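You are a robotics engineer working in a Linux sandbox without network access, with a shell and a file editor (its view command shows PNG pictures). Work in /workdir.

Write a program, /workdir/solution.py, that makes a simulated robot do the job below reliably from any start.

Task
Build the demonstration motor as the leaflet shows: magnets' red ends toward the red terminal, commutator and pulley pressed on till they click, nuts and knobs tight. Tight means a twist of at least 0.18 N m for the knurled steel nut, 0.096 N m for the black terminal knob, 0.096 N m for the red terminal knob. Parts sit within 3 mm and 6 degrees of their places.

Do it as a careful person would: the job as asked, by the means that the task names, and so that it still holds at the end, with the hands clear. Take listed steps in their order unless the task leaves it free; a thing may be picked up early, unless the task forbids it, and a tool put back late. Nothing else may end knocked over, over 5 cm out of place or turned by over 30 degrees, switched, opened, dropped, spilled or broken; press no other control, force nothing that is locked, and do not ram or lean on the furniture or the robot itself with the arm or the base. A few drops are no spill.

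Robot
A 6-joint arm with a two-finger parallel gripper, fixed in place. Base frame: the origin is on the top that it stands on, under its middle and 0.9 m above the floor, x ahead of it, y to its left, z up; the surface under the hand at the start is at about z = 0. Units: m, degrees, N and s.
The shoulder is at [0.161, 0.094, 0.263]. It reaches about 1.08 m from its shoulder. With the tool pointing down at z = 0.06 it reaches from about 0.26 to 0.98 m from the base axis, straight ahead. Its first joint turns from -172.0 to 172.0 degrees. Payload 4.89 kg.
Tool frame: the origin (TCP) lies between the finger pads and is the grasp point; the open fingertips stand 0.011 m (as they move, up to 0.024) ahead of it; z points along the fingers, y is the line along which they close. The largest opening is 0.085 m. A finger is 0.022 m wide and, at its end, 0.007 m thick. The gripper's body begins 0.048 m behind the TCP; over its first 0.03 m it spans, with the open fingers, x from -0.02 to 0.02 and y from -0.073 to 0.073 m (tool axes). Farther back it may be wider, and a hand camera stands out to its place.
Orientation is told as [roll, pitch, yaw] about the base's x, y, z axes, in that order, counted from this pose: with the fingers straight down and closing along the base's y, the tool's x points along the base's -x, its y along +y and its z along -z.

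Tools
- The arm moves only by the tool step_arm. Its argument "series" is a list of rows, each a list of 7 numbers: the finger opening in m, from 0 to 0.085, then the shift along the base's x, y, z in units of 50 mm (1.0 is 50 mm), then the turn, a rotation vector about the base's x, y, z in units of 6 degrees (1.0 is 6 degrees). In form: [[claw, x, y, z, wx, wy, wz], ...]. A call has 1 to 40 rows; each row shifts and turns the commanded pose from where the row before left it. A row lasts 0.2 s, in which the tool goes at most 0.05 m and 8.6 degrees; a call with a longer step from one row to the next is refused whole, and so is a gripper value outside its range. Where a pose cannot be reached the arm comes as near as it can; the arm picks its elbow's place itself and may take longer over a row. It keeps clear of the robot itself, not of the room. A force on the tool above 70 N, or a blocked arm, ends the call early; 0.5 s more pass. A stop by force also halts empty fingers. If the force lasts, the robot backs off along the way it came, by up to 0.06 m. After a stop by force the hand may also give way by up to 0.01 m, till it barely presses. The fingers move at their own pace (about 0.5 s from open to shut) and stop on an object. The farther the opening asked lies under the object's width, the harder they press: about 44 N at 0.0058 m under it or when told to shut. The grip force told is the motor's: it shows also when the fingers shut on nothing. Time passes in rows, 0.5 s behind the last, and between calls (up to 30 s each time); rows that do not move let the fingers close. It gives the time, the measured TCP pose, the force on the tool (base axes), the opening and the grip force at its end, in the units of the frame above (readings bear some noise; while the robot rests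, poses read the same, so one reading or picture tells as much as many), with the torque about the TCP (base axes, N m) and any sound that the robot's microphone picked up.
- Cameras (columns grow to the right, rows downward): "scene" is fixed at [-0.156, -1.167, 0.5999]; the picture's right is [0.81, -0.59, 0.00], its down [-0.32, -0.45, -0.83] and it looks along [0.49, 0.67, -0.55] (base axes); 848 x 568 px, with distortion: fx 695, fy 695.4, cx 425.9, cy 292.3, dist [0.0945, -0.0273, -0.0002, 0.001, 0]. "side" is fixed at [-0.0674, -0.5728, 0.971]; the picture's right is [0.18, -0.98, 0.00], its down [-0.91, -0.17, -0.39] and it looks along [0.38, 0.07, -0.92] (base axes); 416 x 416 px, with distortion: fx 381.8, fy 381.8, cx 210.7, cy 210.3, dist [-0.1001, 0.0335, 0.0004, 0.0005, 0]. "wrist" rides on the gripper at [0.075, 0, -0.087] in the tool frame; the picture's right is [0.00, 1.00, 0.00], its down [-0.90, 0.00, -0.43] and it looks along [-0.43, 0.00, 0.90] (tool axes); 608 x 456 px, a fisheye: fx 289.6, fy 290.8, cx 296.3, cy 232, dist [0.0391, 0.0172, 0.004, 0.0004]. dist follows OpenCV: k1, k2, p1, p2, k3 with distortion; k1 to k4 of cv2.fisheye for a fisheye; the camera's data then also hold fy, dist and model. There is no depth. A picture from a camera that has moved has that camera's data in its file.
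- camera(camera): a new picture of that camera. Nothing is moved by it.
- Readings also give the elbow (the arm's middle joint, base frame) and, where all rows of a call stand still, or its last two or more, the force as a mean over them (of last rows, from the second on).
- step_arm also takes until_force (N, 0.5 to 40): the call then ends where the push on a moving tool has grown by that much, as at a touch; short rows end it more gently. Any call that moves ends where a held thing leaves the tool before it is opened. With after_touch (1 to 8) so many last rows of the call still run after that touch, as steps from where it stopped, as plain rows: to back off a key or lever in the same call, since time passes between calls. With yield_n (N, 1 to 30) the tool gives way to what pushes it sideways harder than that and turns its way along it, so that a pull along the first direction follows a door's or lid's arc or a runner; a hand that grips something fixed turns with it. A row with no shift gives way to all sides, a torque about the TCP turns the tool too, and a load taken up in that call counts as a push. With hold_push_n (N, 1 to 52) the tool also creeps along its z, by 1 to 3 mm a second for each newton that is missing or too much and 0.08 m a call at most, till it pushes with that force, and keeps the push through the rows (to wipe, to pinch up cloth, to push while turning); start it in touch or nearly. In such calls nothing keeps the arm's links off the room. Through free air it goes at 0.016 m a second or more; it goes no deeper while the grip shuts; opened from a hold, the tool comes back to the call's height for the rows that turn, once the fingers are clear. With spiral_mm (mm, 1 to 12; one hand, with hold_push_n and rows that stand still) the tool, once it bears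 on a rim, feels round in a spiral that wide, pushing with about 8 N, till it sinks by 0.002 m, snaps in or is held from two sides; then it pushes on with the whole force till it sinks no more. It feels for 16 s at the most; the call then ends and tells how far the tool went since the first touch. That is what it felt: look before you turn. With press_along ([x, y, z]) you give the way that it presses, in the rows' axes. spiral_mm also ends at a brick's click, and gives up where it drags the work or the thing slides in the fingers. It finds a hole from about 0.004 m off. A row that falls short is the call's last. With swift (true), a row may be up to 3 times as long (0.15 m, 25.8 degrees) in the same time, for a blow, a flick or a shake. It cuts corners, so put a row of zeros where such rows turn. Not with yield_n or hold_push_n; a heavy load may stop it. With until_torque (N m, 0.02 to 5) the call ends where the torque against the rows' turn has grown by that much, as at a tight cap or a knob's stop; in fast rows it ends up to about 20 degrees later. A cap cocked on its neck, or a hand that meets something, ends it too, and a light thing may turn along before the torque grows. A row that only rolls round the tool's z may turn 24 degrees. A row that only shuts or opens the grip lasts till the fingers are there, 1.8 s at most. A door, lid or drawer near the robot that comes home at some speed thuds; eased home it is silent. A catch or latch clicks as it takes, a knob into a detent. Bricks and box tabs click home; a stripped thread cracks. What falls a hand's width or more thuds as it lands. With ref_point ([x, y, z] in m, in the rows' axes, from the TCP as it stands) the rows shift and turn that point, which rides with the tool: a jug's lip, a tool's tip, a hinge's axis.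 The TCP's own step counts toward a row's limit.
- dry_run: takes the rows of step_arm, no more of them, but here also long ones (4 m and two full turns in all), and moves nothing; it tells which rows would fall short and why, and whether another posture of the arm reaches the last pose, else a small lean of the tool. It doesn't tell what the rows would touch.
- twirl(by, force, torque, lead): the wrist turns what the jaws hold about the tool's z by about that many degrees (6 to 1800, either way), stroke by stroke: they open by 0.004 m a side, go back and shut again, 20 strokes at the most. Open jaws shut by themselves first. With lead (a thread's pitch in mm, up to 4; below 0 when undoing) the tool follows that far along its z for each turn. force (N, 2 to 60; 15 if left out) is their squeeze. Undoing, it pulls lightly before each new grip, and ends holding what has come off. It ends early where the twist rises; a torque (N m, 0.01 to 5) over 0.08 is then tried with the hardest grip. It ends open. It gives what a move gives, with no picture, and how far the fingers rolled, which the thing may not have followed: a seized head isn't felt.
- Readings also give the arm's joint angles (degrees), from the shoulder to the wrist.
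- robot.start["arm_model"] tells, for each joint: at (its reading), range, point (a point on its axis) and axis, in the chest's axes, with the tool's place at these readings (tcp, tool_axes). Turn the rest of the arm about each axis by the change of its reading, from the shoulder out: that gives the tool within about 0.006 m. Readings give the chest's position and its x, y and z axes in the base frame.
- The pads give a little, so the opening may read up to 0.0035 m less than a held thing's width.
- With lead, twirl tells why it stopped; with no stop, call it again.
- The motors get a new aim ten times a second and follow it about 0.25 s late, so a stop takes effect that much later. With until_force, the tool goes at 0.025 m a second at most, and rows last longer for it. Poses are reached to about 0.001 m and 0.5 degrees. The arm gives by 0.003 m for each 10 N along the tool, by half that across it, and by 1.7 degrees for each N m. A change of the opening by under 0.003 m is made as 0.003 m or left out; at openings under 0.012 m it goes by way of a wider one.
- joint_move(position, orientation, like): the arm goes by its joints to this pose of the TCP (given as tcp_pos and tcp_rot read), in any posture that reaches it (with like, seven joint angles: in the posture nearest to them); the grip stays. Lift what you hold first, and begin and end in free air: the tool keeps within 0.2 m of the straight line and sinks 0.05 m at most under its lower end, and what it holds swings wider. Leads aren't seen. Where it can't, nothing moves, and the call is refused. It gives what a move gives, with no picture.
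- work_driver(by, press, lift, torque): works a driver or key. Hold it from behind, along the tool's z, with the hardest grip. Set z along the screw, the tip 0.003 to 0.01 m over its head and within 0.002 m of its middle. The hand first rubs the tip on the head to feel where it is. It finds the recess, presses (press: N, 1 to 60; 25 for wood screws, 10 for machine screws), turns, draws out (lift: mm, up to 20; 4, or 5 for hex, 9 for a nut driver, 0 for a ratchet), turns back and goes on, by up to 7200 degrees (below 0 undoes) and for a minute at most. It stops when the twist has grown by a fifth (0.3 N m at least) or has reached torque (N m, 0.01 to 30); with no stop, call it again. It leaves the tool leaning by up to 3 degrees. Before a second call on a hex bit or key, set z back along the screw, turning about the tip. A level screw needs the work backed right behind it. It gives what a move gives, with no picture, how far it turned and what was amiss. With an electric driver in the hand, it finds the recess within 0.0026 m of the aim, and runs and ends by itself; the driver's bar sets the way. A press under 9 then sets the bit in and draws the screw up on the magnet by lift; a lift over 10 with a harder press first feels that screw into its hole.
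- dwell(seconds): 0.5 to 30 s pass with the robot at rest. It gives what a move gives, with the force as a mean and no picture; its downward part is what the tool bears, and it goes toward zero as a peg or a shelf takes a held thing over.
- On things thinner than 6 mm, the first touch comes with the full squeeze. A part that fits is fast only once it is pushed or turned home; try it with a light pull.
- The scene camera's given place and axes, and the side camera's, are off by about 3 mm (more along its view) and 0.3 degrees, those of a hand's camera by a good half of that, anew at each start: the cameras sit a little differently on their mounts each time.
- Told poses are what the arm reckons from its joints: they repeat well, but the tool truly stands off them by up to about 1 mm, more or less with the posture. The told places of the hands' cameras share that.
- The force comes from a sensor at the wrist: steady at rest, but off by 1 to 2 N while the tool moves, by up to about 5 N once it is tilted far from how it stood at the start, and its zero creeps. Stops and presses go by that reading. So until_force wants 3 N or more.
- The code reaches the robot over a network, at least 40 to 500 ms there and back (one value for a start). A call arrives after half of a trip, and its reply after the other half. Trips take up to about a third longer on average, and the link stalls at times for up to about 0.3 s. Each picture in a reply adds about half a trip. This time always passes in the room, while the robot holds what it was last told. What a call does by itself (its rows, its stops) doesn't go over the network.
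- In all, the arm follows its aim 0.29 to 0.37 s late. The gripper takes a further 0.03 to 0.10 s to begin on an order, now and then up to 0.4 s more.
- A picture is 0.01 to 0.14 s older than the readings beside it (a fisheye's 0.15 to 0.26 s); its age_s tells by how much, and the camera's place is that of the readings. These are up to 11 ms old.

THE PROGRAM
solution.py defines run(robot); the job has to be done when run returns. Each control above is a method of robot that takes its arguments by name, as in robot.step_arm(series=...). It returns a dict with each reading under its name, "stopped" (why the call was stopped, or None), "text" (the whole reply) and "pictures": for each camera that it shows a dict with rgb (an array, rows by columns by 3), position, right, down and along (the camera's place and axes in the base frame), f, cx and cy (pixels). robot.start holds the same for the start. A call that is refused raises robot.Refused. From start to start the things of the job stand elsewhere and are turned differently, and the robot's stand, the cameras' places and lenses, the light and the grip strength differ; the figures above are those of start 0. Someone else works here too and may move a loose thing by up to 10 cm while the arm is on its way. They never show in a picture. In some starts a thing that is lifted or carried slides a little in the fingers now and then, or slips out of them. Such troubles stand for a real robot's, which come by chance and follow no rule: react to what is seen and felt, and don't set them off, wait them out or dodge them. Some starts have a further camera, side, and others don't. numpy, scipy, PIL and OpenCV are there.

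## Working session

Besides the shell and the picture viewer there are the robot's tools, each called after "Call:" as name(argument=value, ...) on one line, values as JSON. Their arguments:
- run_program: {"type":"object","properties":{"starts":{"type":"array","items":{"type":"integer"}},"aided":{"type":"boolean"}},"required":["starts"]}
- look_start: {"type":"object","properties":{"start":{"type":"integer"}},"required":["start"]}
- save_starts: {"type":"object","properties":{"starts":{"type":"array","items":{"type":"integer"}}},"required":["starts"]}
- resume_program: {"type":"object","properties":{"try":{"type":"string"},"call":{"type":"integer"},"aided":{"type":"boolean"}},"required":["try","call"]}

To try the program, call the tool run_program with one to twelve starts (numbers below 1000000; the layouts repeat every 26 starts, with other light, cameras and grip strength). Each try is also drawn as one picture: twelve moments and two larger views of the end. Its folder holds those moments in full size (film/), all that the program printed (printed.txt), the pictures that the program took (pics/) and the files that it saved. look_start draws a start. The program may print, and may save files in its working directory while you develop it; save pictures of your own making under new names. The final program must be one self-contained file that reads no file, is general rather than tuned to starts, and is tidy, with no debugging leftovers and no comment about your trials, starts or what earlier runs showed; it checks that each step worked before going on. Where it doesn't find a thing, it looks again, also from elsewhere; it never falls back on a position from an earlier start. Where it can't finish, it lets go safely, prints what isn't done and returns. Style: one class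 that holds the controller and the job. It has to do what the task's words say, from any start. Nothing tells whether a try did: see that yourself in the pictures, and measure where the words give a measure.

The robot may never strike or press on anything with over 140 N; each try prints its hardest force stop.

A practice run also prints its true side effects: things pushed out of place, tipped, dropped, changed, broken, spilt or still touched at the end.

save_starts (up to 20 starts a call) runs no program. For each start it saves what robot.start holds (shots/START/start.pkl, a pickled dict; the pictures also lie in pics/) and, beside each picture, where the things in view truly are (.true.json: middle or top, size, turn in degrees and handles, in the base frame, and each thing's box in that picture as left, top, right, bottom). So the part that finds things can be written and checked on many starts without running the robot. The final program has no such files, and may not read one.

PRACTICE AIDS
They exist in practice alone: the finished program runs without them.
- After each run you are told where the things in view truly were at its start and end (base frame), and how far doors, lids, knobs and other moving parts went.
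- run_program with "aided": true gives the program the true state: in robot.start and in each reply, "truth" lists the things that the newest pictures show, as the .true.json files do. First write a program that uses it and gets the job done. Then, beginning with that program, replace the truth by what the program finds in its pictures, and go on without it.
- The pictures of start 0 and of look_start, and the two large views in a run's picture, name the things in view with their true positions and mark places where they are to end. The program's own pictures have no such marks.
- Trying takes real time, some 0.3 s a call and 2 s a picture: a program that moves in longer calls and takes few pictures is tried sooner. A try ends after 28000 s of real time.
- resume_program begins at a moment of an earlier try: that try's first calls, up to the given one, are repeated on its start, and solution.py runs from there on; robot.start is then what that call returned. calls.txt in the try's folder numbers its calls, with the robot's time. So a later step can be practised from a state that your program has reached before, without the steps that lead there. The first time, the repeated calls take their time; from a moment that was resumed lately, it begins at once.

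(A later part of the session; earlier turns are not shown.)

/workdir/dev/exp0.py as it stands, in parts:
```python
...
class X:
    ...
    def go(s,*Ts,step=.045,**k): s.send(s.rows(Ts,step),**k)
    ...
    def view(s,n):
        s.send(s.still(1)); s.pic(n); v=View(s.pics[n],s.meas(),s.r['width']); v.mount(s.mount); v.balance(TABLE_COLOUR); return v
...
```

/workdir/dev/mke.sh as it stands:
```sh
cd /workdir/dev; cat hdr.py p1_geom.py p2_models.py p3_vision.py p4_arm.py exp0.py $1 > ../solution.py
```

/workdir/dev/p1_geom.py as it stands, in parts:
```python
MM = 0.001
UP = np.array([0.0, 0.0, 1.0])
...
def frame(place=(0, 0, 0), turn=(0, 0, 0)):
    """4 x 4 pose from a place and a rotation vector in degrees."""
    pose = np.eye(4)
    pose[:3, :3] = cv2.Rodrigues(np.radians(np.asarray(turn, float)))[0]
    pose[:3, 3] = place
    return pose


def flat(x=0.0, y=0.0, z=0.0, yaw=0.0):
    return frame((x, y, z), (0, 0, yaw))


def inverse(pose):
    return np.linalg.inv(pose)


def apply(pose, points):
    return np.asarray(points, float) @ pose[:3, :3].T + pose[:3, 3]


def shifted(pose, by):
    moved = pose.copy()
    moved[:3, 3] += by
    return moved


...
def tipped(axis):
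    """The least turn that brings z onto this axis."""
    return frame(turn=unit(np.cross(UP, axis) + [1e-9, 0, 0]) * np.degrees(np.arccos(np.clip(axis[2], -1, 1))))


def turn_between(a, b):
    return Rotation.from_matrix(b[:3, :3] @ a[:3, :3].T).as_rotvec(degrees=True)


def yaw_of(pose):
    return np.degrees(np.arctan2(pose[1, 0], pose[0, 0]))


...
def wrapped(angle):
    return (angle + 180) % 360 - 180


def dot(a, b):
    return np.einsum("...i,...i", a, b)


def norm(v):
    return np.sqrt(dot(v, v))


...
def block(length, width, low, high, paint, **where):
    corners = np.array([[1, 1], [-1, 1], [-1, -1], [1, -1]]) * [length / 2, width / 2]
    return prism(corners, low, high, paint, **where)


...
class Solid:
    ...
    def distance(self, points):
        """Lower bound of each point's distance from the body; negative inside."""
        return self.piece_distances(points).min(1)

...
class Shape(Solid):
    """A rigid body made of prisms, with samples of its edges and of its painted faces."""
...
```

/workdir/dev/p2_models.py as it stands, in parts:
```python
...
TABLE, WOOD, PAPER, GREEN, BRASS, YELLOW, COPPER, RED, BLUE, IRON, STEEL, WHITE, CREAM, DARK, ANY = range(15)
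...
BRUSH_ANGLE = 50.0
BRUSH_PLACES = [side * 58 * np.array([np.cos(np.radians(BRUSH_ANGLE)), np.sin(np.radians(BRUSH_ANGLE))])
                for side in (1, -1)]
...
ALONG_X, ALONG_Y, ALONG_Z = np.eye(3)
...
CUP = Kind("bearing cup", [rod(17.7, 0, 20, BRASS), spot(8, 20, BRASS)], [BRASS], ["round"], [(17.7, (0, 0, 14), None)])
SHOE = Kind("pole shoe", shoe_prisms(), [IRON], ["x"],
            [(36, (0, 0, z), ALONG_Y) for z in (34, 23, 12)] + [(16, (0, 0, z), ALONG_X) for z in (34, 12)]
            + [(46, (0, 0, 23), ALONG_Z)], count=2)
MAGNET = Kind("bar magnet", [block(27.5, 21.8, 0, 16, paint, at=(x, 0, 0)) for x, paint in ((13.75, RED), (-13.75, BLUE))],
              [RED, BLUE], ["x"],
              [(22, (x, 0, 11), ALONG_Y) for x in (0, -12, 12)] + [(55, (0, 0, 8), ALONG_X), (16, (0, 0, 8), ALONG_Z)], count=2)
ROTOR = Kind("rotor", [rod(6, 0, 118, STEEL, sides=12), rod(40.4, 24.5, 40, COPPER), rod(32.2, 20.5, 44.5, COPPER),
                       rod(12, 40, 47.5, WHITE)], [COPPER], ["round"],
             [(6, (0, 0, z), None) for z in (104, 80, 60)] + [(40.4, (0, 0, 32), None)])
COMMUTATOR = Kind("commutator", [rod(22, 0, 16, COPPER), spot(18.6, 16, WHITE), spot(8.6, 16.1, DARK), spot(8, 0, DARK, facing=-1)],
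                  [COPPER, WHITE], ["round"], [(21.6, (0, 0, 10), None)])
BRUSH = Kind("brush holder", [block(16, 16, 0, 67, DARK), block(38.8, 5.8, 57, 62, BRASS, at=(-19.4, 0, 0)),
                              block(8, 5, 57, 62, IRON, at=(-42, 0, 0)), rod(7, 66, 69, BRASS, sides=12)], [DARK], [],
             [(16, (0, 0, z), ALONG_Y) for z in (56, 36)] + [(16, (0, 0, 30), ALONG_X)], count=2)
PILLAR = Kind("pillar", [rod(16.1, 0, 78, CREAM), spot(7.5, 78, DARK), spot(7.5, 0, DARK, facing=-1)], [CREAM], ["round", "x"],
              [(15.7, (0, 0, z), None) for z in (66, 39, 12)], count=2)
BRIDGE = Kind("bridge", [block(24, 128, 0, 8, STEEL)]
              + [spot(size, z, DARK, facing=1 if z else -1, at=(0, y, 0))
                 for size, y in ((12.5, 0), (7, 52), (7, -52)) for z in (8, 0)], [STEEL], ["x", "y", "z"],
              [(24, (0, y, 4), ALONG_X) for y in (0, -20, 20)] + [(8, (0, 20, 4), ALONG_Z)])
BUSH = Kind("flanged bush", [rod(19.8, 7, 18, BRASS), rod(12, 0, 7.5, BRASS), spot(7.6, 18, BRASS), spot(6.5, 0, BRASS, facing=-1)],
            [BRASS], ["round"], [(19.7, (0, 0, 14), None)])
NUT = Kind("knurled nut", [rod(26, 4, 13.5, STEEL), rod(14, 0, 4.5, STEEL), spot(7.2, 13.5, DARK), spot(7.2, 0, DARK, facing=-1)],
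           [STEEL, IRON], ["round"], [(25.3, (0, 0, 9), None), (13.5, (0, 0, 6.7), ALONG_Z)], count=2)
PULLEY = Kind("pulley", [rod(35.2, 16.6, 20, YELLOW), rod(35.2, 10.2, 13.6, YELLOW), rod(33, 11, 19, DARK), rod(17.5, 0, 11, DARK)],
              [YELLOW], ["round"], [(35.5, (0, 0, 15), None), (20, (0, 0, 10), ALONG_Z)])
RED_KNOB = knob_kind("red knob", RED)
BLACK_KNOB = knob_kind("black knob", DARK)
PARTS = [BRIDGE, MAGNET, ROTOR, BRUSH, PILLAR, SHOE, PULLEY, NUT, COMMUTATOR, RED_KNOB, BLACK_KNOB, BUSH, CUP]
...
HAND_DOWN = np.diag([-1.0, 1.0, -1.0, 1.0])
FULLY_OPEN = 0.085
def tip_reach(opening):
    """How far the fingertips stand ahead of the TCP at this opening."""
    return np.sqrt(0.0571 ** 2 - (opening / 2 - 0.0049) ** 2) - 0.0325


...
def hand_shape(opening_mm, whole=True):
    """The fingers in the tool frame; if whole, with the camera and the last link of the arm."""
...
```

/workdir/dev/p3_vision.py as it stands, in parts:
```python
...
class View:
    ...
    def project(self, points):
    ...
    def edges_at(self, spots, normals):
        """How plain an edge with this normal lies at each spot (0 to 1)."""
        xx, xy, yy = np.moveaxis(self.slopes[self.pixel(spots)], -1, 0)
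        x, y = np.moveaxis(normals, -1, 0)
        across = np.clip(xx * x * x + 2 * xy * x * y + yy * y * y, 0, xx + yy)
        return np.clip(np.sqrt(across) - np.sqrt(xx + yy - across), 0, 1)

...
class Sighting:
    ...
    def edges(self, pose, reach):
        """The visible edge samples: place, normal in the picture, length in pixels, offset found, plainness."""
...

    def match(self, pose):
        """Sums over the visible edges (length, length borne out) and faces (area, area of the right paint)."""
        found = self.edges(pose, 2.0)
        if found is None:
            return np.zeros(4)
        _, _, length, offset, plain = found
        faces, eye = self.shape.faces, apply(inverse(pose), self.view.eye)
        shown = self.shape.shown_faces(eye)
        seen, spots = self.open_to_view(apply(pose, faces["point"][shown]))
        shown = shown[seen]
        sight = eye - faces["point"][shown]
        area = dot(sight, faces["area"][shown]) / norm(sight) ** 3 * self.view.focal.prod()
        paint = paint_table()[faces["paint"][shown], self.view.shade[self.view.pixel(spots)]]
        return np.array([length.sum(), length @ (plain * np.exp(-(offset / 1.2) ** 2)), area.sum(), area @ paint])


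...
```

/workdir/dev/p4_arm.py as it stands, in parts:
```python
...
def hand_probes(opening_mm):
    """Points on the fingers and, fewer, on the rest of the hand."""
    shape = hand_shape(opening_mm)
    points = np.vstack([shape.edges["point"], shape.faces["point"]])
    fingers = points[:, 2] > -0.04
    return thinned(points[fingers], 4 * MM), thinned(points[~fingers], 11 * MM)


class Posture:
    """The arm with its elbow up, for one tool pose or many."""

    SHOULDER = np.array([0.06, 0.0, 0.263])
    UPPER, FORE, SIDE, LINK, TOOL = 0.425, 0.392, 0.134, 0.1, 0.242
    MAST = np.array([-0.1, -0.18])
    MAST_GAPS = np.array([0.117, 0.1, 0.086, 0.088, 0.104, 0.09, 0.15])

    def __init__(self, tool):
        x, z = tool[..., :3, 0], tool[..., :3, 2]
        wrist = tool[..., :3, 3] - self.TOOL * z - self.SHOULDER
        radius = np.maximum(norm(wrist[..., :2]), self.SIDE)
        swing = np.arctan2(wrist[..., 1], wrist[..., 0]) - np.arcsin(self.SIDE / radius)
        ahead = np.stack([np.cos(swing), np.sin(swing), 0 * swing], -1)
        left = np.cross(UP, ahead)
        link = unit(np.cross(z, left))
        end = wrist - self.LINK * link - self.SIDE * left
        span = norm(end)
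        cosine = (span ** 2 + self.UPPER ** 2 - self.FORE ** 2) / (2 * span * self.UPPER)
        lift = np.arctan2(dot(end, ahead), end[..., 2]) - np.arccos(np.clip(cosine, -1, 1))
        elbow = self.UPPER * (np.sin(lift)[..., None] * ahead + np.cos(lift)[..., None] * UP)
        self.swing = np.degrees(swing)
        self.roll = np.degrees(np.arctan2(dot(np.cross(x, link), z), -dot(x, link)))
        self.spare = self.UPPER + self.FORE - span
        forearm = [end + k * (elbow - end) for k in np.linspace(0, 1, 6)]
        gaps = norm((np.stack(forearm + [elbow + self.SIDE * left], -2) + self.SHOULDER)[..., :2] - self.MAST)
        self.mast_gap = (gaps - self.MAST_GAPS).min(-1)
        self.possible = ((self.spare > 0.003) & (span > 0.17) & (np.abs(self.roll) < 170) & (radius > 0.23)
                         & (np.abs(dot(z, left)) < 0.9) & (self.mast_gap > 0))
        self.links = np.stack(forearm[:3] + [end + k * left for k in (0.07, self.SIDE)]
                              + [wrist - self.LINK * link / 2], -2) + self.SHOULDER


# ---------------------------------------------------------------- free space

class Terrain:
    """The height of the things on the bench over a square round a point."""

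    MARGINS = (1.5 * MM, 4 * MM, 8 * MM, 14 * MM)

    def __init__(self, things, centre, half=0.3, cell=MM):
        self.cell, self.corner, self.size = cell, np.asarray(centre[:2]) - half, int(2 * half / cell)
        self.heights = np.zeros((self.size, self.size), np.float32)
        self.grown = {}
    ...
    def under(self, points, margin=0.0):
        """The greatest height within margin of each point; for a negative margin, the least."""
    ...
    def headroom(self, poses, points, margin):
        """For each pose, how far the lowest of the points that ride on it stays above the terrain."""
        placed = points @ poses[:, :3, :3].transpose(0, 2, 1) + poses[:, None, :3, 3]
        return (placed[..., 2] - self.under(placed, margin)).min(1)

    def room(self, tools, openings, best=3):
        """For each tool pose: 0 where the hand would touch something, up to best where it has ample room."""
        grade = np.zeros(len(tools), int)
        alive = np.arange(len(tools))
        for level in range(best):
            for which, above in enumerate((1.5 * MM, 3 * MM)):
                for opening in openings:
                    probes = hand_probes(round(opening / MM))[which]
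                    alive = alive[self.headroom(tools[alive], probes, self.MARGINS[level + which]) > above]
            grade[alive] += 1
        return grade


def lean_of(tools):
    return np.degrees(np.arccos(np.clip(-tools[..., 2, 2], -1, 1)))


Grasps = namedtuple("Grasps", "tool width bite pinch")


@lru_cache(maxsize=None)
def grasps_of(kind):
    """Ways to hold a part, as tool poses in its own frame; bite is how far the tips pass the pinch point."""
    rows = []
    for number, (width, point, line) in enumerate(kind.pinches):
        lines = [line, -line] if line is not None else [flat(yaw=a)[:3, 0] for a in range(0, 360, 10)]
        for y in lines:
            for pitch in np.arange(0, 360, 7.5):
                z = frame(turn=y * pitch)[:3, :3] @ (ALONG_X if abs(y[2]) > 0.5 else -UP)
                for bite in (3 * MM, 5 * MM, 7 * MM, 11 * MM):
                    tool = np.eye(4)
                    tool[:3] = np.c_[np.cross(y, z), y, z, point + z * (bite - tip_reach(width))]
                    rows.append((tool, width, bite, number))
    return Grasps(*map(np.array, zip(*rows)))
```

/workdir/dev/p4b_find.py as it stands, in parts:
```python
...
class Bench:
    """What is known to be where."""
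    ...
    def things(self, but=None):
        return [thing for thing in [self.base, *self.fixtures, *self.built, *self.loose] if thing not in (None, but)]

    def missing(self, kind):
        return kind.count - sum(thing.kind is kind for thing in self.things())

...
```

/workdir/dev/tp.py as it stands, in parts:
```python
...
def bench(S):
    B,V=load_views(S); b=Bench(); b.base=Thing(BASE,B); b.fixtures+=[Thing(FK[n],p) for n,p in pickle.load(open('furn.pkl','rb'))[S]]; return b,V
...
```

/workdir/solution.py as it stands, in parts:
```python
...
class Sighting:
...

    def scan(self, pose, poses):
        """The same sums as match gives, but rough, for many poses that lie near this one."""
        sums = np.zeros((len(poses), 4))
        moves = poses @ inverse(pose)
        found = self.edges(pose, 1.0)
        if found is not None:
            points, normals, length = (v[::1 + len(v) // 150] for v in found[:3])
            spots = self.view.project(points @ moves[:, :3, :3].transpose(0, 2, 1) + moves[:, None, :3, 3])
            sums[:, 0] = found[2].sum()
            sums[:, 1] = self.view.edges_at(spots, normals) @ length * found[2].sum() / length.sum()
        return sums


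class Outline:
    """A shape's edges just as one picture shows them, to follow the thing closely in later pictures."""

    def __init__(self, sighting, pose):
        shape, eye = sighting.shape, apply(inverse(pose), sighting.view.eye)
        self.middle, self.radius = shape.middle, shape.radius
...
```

```bash
cd /workdir/dev; python - <<'EOF'
s=open('p4_arm.py').read()
a=s.index('        self.spare = self.UPPER'); b=s.index('        self.links = ')
s=s[:a]+'''        forearm = [end + k * (elbow - end) for k in np.linspace(0, 1, 6)]
        gaps = norm((np.stack(forearm + [elbow + self.SIDE * left], -2) + self.SHOULDER)[..., :2] - self.MAST)
        self.leeway = np.min([self.UPPER + self.FORE - 0.003 - span, span - 0.17, radius - 0.23, (gaps - self.MAST_GAPS).min(-1),
                              0.002 * (170 - np.abs(self.roll)), 0.2 * (0.9 - np.abs(dot(z, left)))], 0)
'''+s[b:]
s=s.replace('''    """The arm with its elbow up, for one tool pose or many."""''','''    """The arm with its elbow up, for one tool pose or many. Its leeway, roughly in m, is negative past a limit."""''')
s=s.replace('''

# ---------------------------------------------------------------- free space
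''','''

def lean_of(tools):
    return np.degrees(np.arccos(np.clip(-tools[..., 2, 2], -1, 1)))


def polar(tool):
    """A tool pose as bearing, radius and height about the arm's column, and as heading and lean against that bearing."""
    offset = tool[:3, 3] - Posture.SHOULDER * [1, 1, 0]
    bearing = np.degrees(np.arctan2(offset[1], offset[0]))
    local = flat(yaw=-bearing) @ tool
    return np.r_[bearing, norm(offset[:2]), offset[2], yaw_of(inverse(tipped(-local[:3, 2])) @ local @ HAND_DOWN), -local[:2, 2]]


def from_polar(bearing, radius, height, heading, *lean):
    tip = tipped(np.r_[lean, np.sqrt(1 - dot(lean, lean))])
    return flat(*Posture.SHOULDER[:2], height, bearing) @ flat(radius) @ tip @ flat(yaw=heading) @ HAND_DOWN


def arc(start, goal, detour=()):
    """Tool poses, a row apart, that swing from start to goal, by way of any (share of the way, radius, height)."""
    first, last = polar(start), polar(goal)
    unwound = first[3] - np.diff(Posture(np.array([start, goal])).roll)[0]
    last[3] = unwound + wrapped(last[3] - unwound)
    stations = [first] + [first + share * (last - first) for share, _, _ in detour] + [last]
    for station, (_, radius, height) in zip(stations[1:], detour):
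        station[1:3] = radius, height
    poses = [start]
    for a, b in zip(stations, stations[1:]):
        way = b - a
        length = norm(np.r_[np.radians(way[0]) * max(a[1], b[1]), way[1:3]])
        count = int(max(length / 0.04, np.hypot(way[0] + way[3], 75 * norm(way[4:])) / 8)) + 1
        poses += [from_polar(*(a + way * (k + 1) / count)) for k in range(count)]
    return np.array(poses)


# ---------------------------------------------------------------- free space
''')
a=s.index('def lean_of(tools):',s.index('class Terrain'))
s=s[:a]+'''Grasps = namedtuple("Grasps", "tool width family cost")


@lru_cache(maxsize=None)
def grasps_of(kind):
    """Ways to hold a part, as tool poses in its own frame. Those of one family differ only by the part's roundness."""
    rows = []
    for number, (width, point, line) in enumerate(kind.pinches):
        hand = hand_shape(round(width / MM) + 4)
        spins = [flat(yaw=yaw) for yaw in (range(0, 360, 10) if kind.round else [0])]
        for y, pitch, bite in product([ALONG_Y] if line is None else [line, -line], np.arange(0, 360, 7.5), (3, 5, 7, 11)):
            z = frame(turn=y * pitch)[:3, :3] @ (ALONG_X if abs(y[2]) > 0.5 else -UP)
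            if kind.round and line is not None and pitch:
                continue
            tool = np.eye(4)
            tool[:3] = np.c_[np.cross(y, z), y, z, point + z * (bite * MM - tip_reach(width))]
            if hand.distance(apply(inverse(tool), kind.shape.probes)).min() > MM:
                family = len(rows)
                rows += [(spin @ tool, width, family, 0.7 * number + 8 / bite) for spin in spins]
    return Grasps(*map(np.array, zip(*rows)))
'''
s=s.replace('''    def room(self, tools''','''    def clears(self, posture):
        """Whether the arm's wrist and forearm stay off the terrain."""
        return (posture.links[..., 2] - self.under(posture.links, 0.06)).min(-1) > 0.06

    def room(self, tools''')
s=s.replace("Dummy","Dummy")
open('p4_arm.py','w').write(s)

s=open('p3_vision.py').read()
s=s.replace('''    def match(self, pose):''','''    def scan(self, pose, poses):
        """A quick measure, for many poses near one, of how plain the edges are where each would put them."""
        found = self.edges(pose, 2.0)
        if found is None:
            return np.zeros(len(poses))
        points, normals, length = (values[::1 + len(values) // 200] for values in found[:3])
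        moved = apply(inverse(pose), points) @ poses[:, :3, :3].transpose(0, 2, 1) + poses[:, None, :3, 3]
        return self.view.edges_at(self.view.project(moved), normals) @ length / length.sum()

    def snugness(self, pose):
        """The share of the visible edges that lie right on edges of the picture."""
        found = self.edges(pose, 2.0)
        if found is None:
            return 0.0
        _, _, length, offset, plain = found
        return length @ (plain * np.exp(-(offset / 0.6) ** 2)) / length.sum()

    def match(self, pose):''')
open('p3_vision.py','w').write(s)
EOF
cat > p5_job.py <<'EOF'


# ---------------------------------------------------------------- the leaflet's steps

class Step:
    """One part going to its place, in the base's frame (mm).

    at: where its underside is when it is let go. rims: the heights at which it would be caught if it missed.
    on_shaft, pressed: it is threaded on the rotor's shaft, pushed till it clicks. swing: it goes in tipped back by this
    angle and is then stood up. tight: the height to which it is then screwed down, and the twist (N m) that it needs.
    """

    def __init__(self, name, kind, at, rims, yaw=0, on_shaft=False, pressed=False, swing=0, tight=None):
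        self.name, self.kind, self.on_shaft, self.pressed, self.swing = name, kind, on_shaft, pressed, swing
        self.pose, self.rims = flat(*np.multiply(at, MM), yaw), np.multiply(rims, MM)
        self.end_height, self.twist = (tight[0] * MM, tight[1]) if tight else (self.pose[2, 3], 0)


STEPS = [Step("bearing cup", CUP, (0, 0, 20), [26.2]),
         Step("first pole shoe", SHOE, (29, 0, 20), [26.2]),
         Step("second pole shoe", SHOE, (-29, 0, 20), [26.2], yaw=180),
         Step("first magnet", MAGNET, (74, 0, 38), [42.2]),
         Step("second magnet", MAGNET, (-74, 0, 38), [42.2]),
         Step("rotor", ROTOR, (0, 0, 24), [40]),
         Step("commutator", COMMUTATOR, (0, 0, 71.5), [142], on_shaft=True, pressed=True),
         Step("first brush holder", BRUSH, (*BRUSH_PLACES[0], 20), [30.2], yaw=BRUSH_ANGLE, swing=4),
         Step("second brush holder", BRUSH, (*BRUSH_PLACES[1], 20), [30.2], yaw=BRUSH_ANGLE + 180, swing=4),
         Step("first pillar", PILLAR, (0, 52, 20), [121.5]),
         Step("second pillar", PILLAR, (0, -52, 20), [121.5]),
         Step("bridge", BRIDGE, (0, 0, 98), [142, 121.5], on_shaft=True),
         Step("flanged bush", BUSH, (0, 0, 99), [142, 106], on_shaft=True),
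         Step("first nut", NUT, (0, 52, 110.5), [121.5], tight=(106, 0.18)),
         Step("second nut", NUT, (0, -52, 110.5), [121.5], tight=(106, 0.18)),
         Step("pulley", PULLEY, (0, 0, 130), [142], on_shaft=True, pressed=True),
         Step("red knob", RED_KNOB, (96, -48, 34.2), [39.7], tight=(28, 0.096)),
         Step("black knob", BLACK_KNOB, (-96, -48, 34.2), [39.7], tight=(28, 0.096))]

Plan = namedtuple("Plan", "cost pick gap goal drop drop_gap width")


class Setback(Exception):
    """Something went otherwise than planned, and the step has to be taken up again."""


# ---------------------------------------------------------------- the controller and the job

class MotorBuilder:
    ATTEMPTS = 10
    CAMERA = np.array([0.075, 0.0, -0.087])
    GAZE = np.array([-0.2, 0.0, 0.98])
    BACK_OFF, HOVER, CLEARANCE = 0.035, 0.012, 0.02
    GIVE = 0.0003
    UNSEEN = Shape([block(2400, 1400, 0, 120, ANY), block(2400, 500, 0, 280, ANY, at=(0, 430, 0))], step=200)
    SURVEY = [(-0.25, -0.17), (-0.05, -0.19), (0.15, -0.19), (0.33, -0.08), (0.3, 0.2), (0.11, 0.14), (-0.09, 0.14),
              (-0.28, 0.24), (-0.25, 0.03)]

    def __init__(self, robot):
        self.robot, self.reading = robot, robot.start
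        self.opening = FULLY_OPEN
        self.bench = Bench()
        self.mount, self.table = np.zeros(6), None
        self.held = self.hold = self.outline = self.width = None
        self.lost, self.failed = [], []

    def say(self, text):
        print(f"{self.reading['time']:5.0f} s  {text}")

    # ------------------------------------------------------------ moving

    @property
    def tool(self):
        pose = frame(self.reading["tcp_pos"])
        pose[:3, :3] = Rotation.from_euler("xyz", self.reading["tcp_rot"], degrees=True).as_matrix()
        return pose @ HAND_DOWN

    @property
    def force(self):
        return np.array(self.reading.get("mean force", self.reading["force"]))

    def rows(self, poses, pace=0.045):
        """Rows that lead the tool through these poses; a pose given twice makes it pause."""
        rows, last = [], self.tool
        for pose in poses:
            shift, turn = (pose - last)[:3, 3], turn_between(last, pose)
            count = int(max(norm(shift) / pace, norm(turn) / 8.3)) + 1
            rows += [[self.opening, *(shift / count / 0.05).tolist(), *(turn / count / 6).tolist()]] * count
            last = pose
        return rows

    def still(self, count):
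        return [[self.opening, 0, 0, 0, 0, 0, 0]] * count

    def send(self, rows, **options):
        """Runs rows and returns whether something stopped them."""
        for first in range(0, len(rows), 40):
            self.reading = self.robot.step_arm(series=rows[first:first + 40], **options)
            self.trace(options)  #dev
            if self.held:
                self.held.pose = self.tool @ inverse(self.hold)
                if "left the tool" in (self.reading["stopped"] or "") or self.reading["width"] < self.width - 3 * MM:
                    part, self.held = self.held, None
                    self.lost.append(part.middle)
                    raise Setback(f"the {part.kind.name} slipped out of the fingers")
            if self.reading["stopped"]:
                return True
        return False

    def move(self, *poses, pace=0.02):
        if self.send(self.rows(poses, pace) + self.still(1)):
            raise Setback("the hand was stopped on its way")

    def feel(self, *poses, force=5):
        """Moves gently till something is touched, and returns whether it was."""
        return self.send(self.rows(poses, 0.005), until_force=force)

    def set_fingers(self, opening):
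        self.opening = float(np.clip(opening, 0, FULLY_OPEN))
        self.send(self.still(2))

    def overview(self):
        """The whole bench as a coarse terrain, nowhere lower than a part that hasn't been found."""
        terrain = Terrain(self.bench.things(), Posture.SHOULDER, 1.2, 4 * MM)
        unseen = [kind.shape.high[2] + 0.01 for kind in PARTS if self.bench.missing(kind) > bool(self.held and self.held.kind is kind)]
        terrain.heights = terrain.heights.clip(max(unseen, default=0))
        return terrain

    def probes(self):
        """Points on the hand and on what it holds, in the tool frame."""
        points = list(hand_probes(round((self.width if self.held else self.opening) / MM)))
        return np.vstack(points + [apply(inverse(self.hold), self.held.shape.probes)] if self.held else points)

    def route(self, goal):
        """Poses that lead to the goal over everything on the bench and within the arm's reach."""
        start, terrain, probes = self.tool, self.overview(), self.probes()
        spared = min(0, Posture(start).leeway - 0.004)
        detours = [[(share, radius, height) for share in shares] for shares in ((0.5,), (0, 0.5), (0.5, 1), (0, 1))
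                   for radius in (0.6, 0.75, 0.45, 0.83, 0.88) for height in (0.1, 0.25)]
        for detour in [[]] + detours:
            poses = arc(start, goal, detour)
            lack = (self.CLEARANCE - terrain.headroom(poses, probes, 0.02)).clip(0)
            along = np.r_[0, np.cumsum(norm(np.diff(poses[:, :3, 3], axis=0)))]
            poses[:, 2, 3] += (lack - np.abs(along[:, None] - along)).max(1)
            posture = Posture(poses)
            if posture.leeway.min() < spared or np.abs(np.diff(posture.roll)).max() > 90 or not terrain.clears(posture).all():
                continue
            if posture.leeway.min() > 0.015 or self.reaches([*poses, goal]):
                return poses
        self.failed.append(goal)
        raise Setback("the arm has no way there")

    def reaches(self, poses):
        rows = self.rows([*poses[::1 + len(poses) // 15], poses[-1]], pace=1)
        rows = [[self.opening, *np.sum(part, 0)[1:].tolist()] for part in np.array_split(rows, min(len(rows), 40))]
        return not self.robot.dry_run(series=rows).get("would fall short")

    def travel(self, goal):
        poses = self.route(goal)
        rows = self.rows([poses[0], poses[0], *poses[1:], poses[-1], goal, goal], 0.045)
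        rise, fall = (len(self.rows([pose], 0.02)) for pose in (poses[0], shifted(self.tool, (goal - poses[-1])[:3, 3])))
        rows = self.between(self.tool, poses[0], 0.02) + self.still(1) + self.along(poses) + self.still(1) + self.between(poses[-1], goal, 0.02)
        if self.send(rows + self.still(1)):
            raise Setback("the hand was stopped on its way")
        if norm((self.tool - goal)[:3, 3]) > 4 * MM:
            self.failed.append(goal)
            raise Setback("the arm fell short")
EOF
echo
```

```text
(no output)
```

```bash
cd /workdir/runs; grep -h -i -A1 "twirl" */printed.txt | cut -c1-600 | head -30; grep -h "heard" */printed.txt | cut -c1-400 | head; grep -h "spiral" */printed.txt | cut -c1-420 | sort | uniq | head -12
```

```text
twirl t564 part [  0.3  51.1 122.4] F [0.31, -0.4, 0.0] w 0.0 35.1 fingers rolled: 230.0 strokes: 2 stopped: the grip shut on nothing
[-0.9, -0.2, -49.7] -25.6 [0.09, 0.0, -0.01]
twirl t567 part [  0.3  51.1 122.4] F [-0.18, -0.56, -0.53] w 0.0 35.9 fingers rolled: 0.0 strokes: 0 stopped: the jaws are shut, and hold nothing
[-0.9, -0.2, -49.7] -25.6 [0.04, 0.02, -0.02]
twirl t570 part [  0.3  51.1 122.4] F [-0.2, -0.55, -0.48] w 0.0 35.3 fingers rolled: 0.0 strokes: 0 stopped: the jaws are shut, and hold nothing
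[-0.9, -0.2, -49.7] -25.6 [0.06, -0.03, -0.02]
--
twirl t618 part [  9.  -51.2 101.5] F [0.2, -1.32, -0.56] w 0.0 35.7 stops so far: 6, the hardest at 100 N fingers rolled: 0.0 strokes: 0 stopped: the jaws are shut, and hold nothing
    [0.3, -8.0, -19.5] -70.4 [0.16, 0.07, 0.01]
twirl t621 part [  9.  -51.2 101.5] F [0.22, -1.36, -0.56] w 0.0 35.5 stops so far: 6, the hardest at 100 N fingers rolled: 0.0 strokes: 0 stopped: the jaws are shut, and hold nothing
    [0.3, -8.0, -19.5] -70.4 [0.17, 0.04, 0.02]
twirl t624 part [  9.  -51.2 101.5] F [0.22, -1.36, -0.53] w 0.0 35.1 stops so far: 6, the hardest at 100 N fingers rolled: 0.0 strokes: 0 stopped: the jaws are shut, and hold nothing
    [0.3, -8.0, -19.5] -70.4 [0.19, 0.0, 0.02]
--
twirl t682 part [-99.3 -39.3  26.3] F [0.53, -0.13, -0.23] w 0.0055 42.7 stops so far: 6, the hardest at 100 N fingers rolled: 241.0 strokes: 3 stopped: the grip shut on nothing
    [0.9, 0.5, -63.4] -20.8 [0.03, 0.15, -0.02]
twirl t751 part [-99.5 -40.1  25.5] F [0.52, 0.0, -0.76] w 0.0128 0.0 stops so far: 6, the hardest at 100 N fingers rolled: 671.0 strokes: 8 stopped: the twist at the wrist rose to the torque asked for
    [-0.2, -0.2, 125.8] 150.2 [0.02, 0.11, -0.02]
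twirl t819 part [-101.   -39.1   25.6] F [0.02, -0.47, -1.39] w 0.0128 0.1 stops so far: 6, the hardest at 100 N fingers rolled: 498.0 strokes: 7
    [0.2, 0.1, -79.5] -4.4 [0.05, 0.02, -0.04]
--
twirl t82 part [-95.2 -46.5  31.5] F [0.02, 0.2, 0.03] w 0.0308 0.1 fingers rolled: 720.0 strokes: 5
    [-0.5, 0.6, -159.9] 74.9 [-0.08, 0.0, -0.01]
twirl t131 part [-95.3 -46.6  29. ] F [0.34, 0.5, -0.48] w 0.0308 0.0 fingers rolled: 720.0 strokes: 5
    [-0.2, 0.8, -160.2] 75.1 [-0.03, 0.06, -0.02]
twirl t187 part [-96.4 -45.8  26.9] F [-0.12, 0.18, 0.16] w 0.0297 0.1 fingers rolled: 668.0 strokes: 6 stopped: the twist at the wrist rose to the torque asked for
    [1.0, 0.9, -87.6] 2.3 [-0.01, -0.02, -0.01]
push t248 part [ 0.2  0.2 70.1] F [-3.29, 2.13, 15.92] w 0.0216 43.6 heard: snap
press t221 part [ 1.5  0.5 69.6] F [-2.97, 3.59, 23.09] w 0.0211 43.7 heard: snap
['stopped', 'text', 'time', 'tcp_pos', 'tcp_rot', 'force', 'mean force', 'torque', 'width', 'grasp_force', 'joint angles', 'elbow', "joints allow a turn about the tool's z of", 'chest position', 'chest axes', 'heard', 'pictures']
LOST t283  F [0.0, -0.3, -0.5] w 0.0 35.2 heard: thud stopped in row 12: the held thing left the tool; the commanded pose is now the measured one
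LOST t464  F [-0.2, -0.2, -1.0] w 0.0 35.5 heard: thud stopped in row 9: the held thing left the tool; the commanded pose is now the measured one
hover t599 part [338.6  69.9 115.6] F [0.2, -1.7, -0.7] w 0.0 36.0 heard: thud stops so far: 6, the hardest at 100 N stopped in row 3: the held thing left the tool; the commanded pose is now the measured one
spiral t128 part [83.1  3.9 49.1] F [-0.33, -2.54, 6.54] w 0.022 43.5 the tool went since the first touch: [0.0042, -0.0068, -0.0045] stopped in row 3: it sank and bears again, or is held from two sides; the commanded pose is now the measured one
spiral t166 part [-75.5   0.3  38.5] F [-0.21, 2.15, 6.05] w 0.022 44.0 the tool went since the first touch: [-0.0003, 0.0012, -0.0026] stopped in row 3: it sank and bears again, or is held from two sides; the commanded pose is now the measured one
spiral t221 part [-1.2  1.  19.7] F [0.01, 0.79, 6.84] w 0.0176 43.6 the tool went since the first touch: [0.0007, 0.0016, -0.0042] stopped in row 3: it sank and bears again, or is held from two sides; the commanded pose is now the measured one
spiral t265 part [36.8 44.5 20.2] F [1.21, -0.73, 6.82] w 0.0161 43.7 the tool went since the first touch: [-0.0003, 0.0005, -0.0102] stopped in row 3: it sank and bears again, or is held from two sides; the commanded pose is now the measured one
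spiral t295 part [38.7 46.2 18.8] F [0.51, -0.29, 6.91] w 0.0161 44.4 the tool went since the first touch: [0.002, -0.0008, -0.0101] stopped in row 3: it sank and bears again, or is held from two sides; the commanded pose is now the measured one
spiral t345 part [-35.7 -42.7  25.7] F [-0.72, 0.4, 6.9] w 0.0161 44.2 the tool went since the first touch: [0.0001, -0.0001, -0.0004]
spiral t348 part [ 0.9 49.7 40.9] F [-0.08, -0.01, 1.7] w 0.0152 44.2 the tool went since the first touch: [-0.0027, 0.0001, -0.0799]
spiral t367 part [-0.8 49.3 18.9] F [-0.19, -0.03, 6.14] w 0.0152 43.7 the tool went since the first touch: [0.0003, 0.0002, -0.0001]
spiral t402 part [  2.  -54.7  42.3] F [-0.17, -0.02, 1.68] w 0.0161 44.0 the tool went since the first touch: [-0.0024, -0.0016, -0.0799]
spiral t408 part [  1.6 -55.3  19.9] F [-1.5, 0.61, 4.65] w 0.0161 44.0 the tool went since the first touch: [-0.0009, 0.0006, 0.0] stopped in row 3: it sank and bears again, or is held from two sides; the commanded pose is now the measured one
spiral t426 part [ -0.3 -51.9  20. ] F [-0.03, 0.13, 5.62] w 0.0161 43.7 the tool went since the first touch: [0.0011, 0.0003, -0.0002]
spiral t440 part [  0.9  -1.9 105.8] F [-0.49, -1.4, 5.27] w 0.024 43.7 the tool went since the first touch: [-0.0019, -0.0005, -0.0161] stopped in row 3: it sank and bears again, or is held from two sides; the commanded pose is now the measured one
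```

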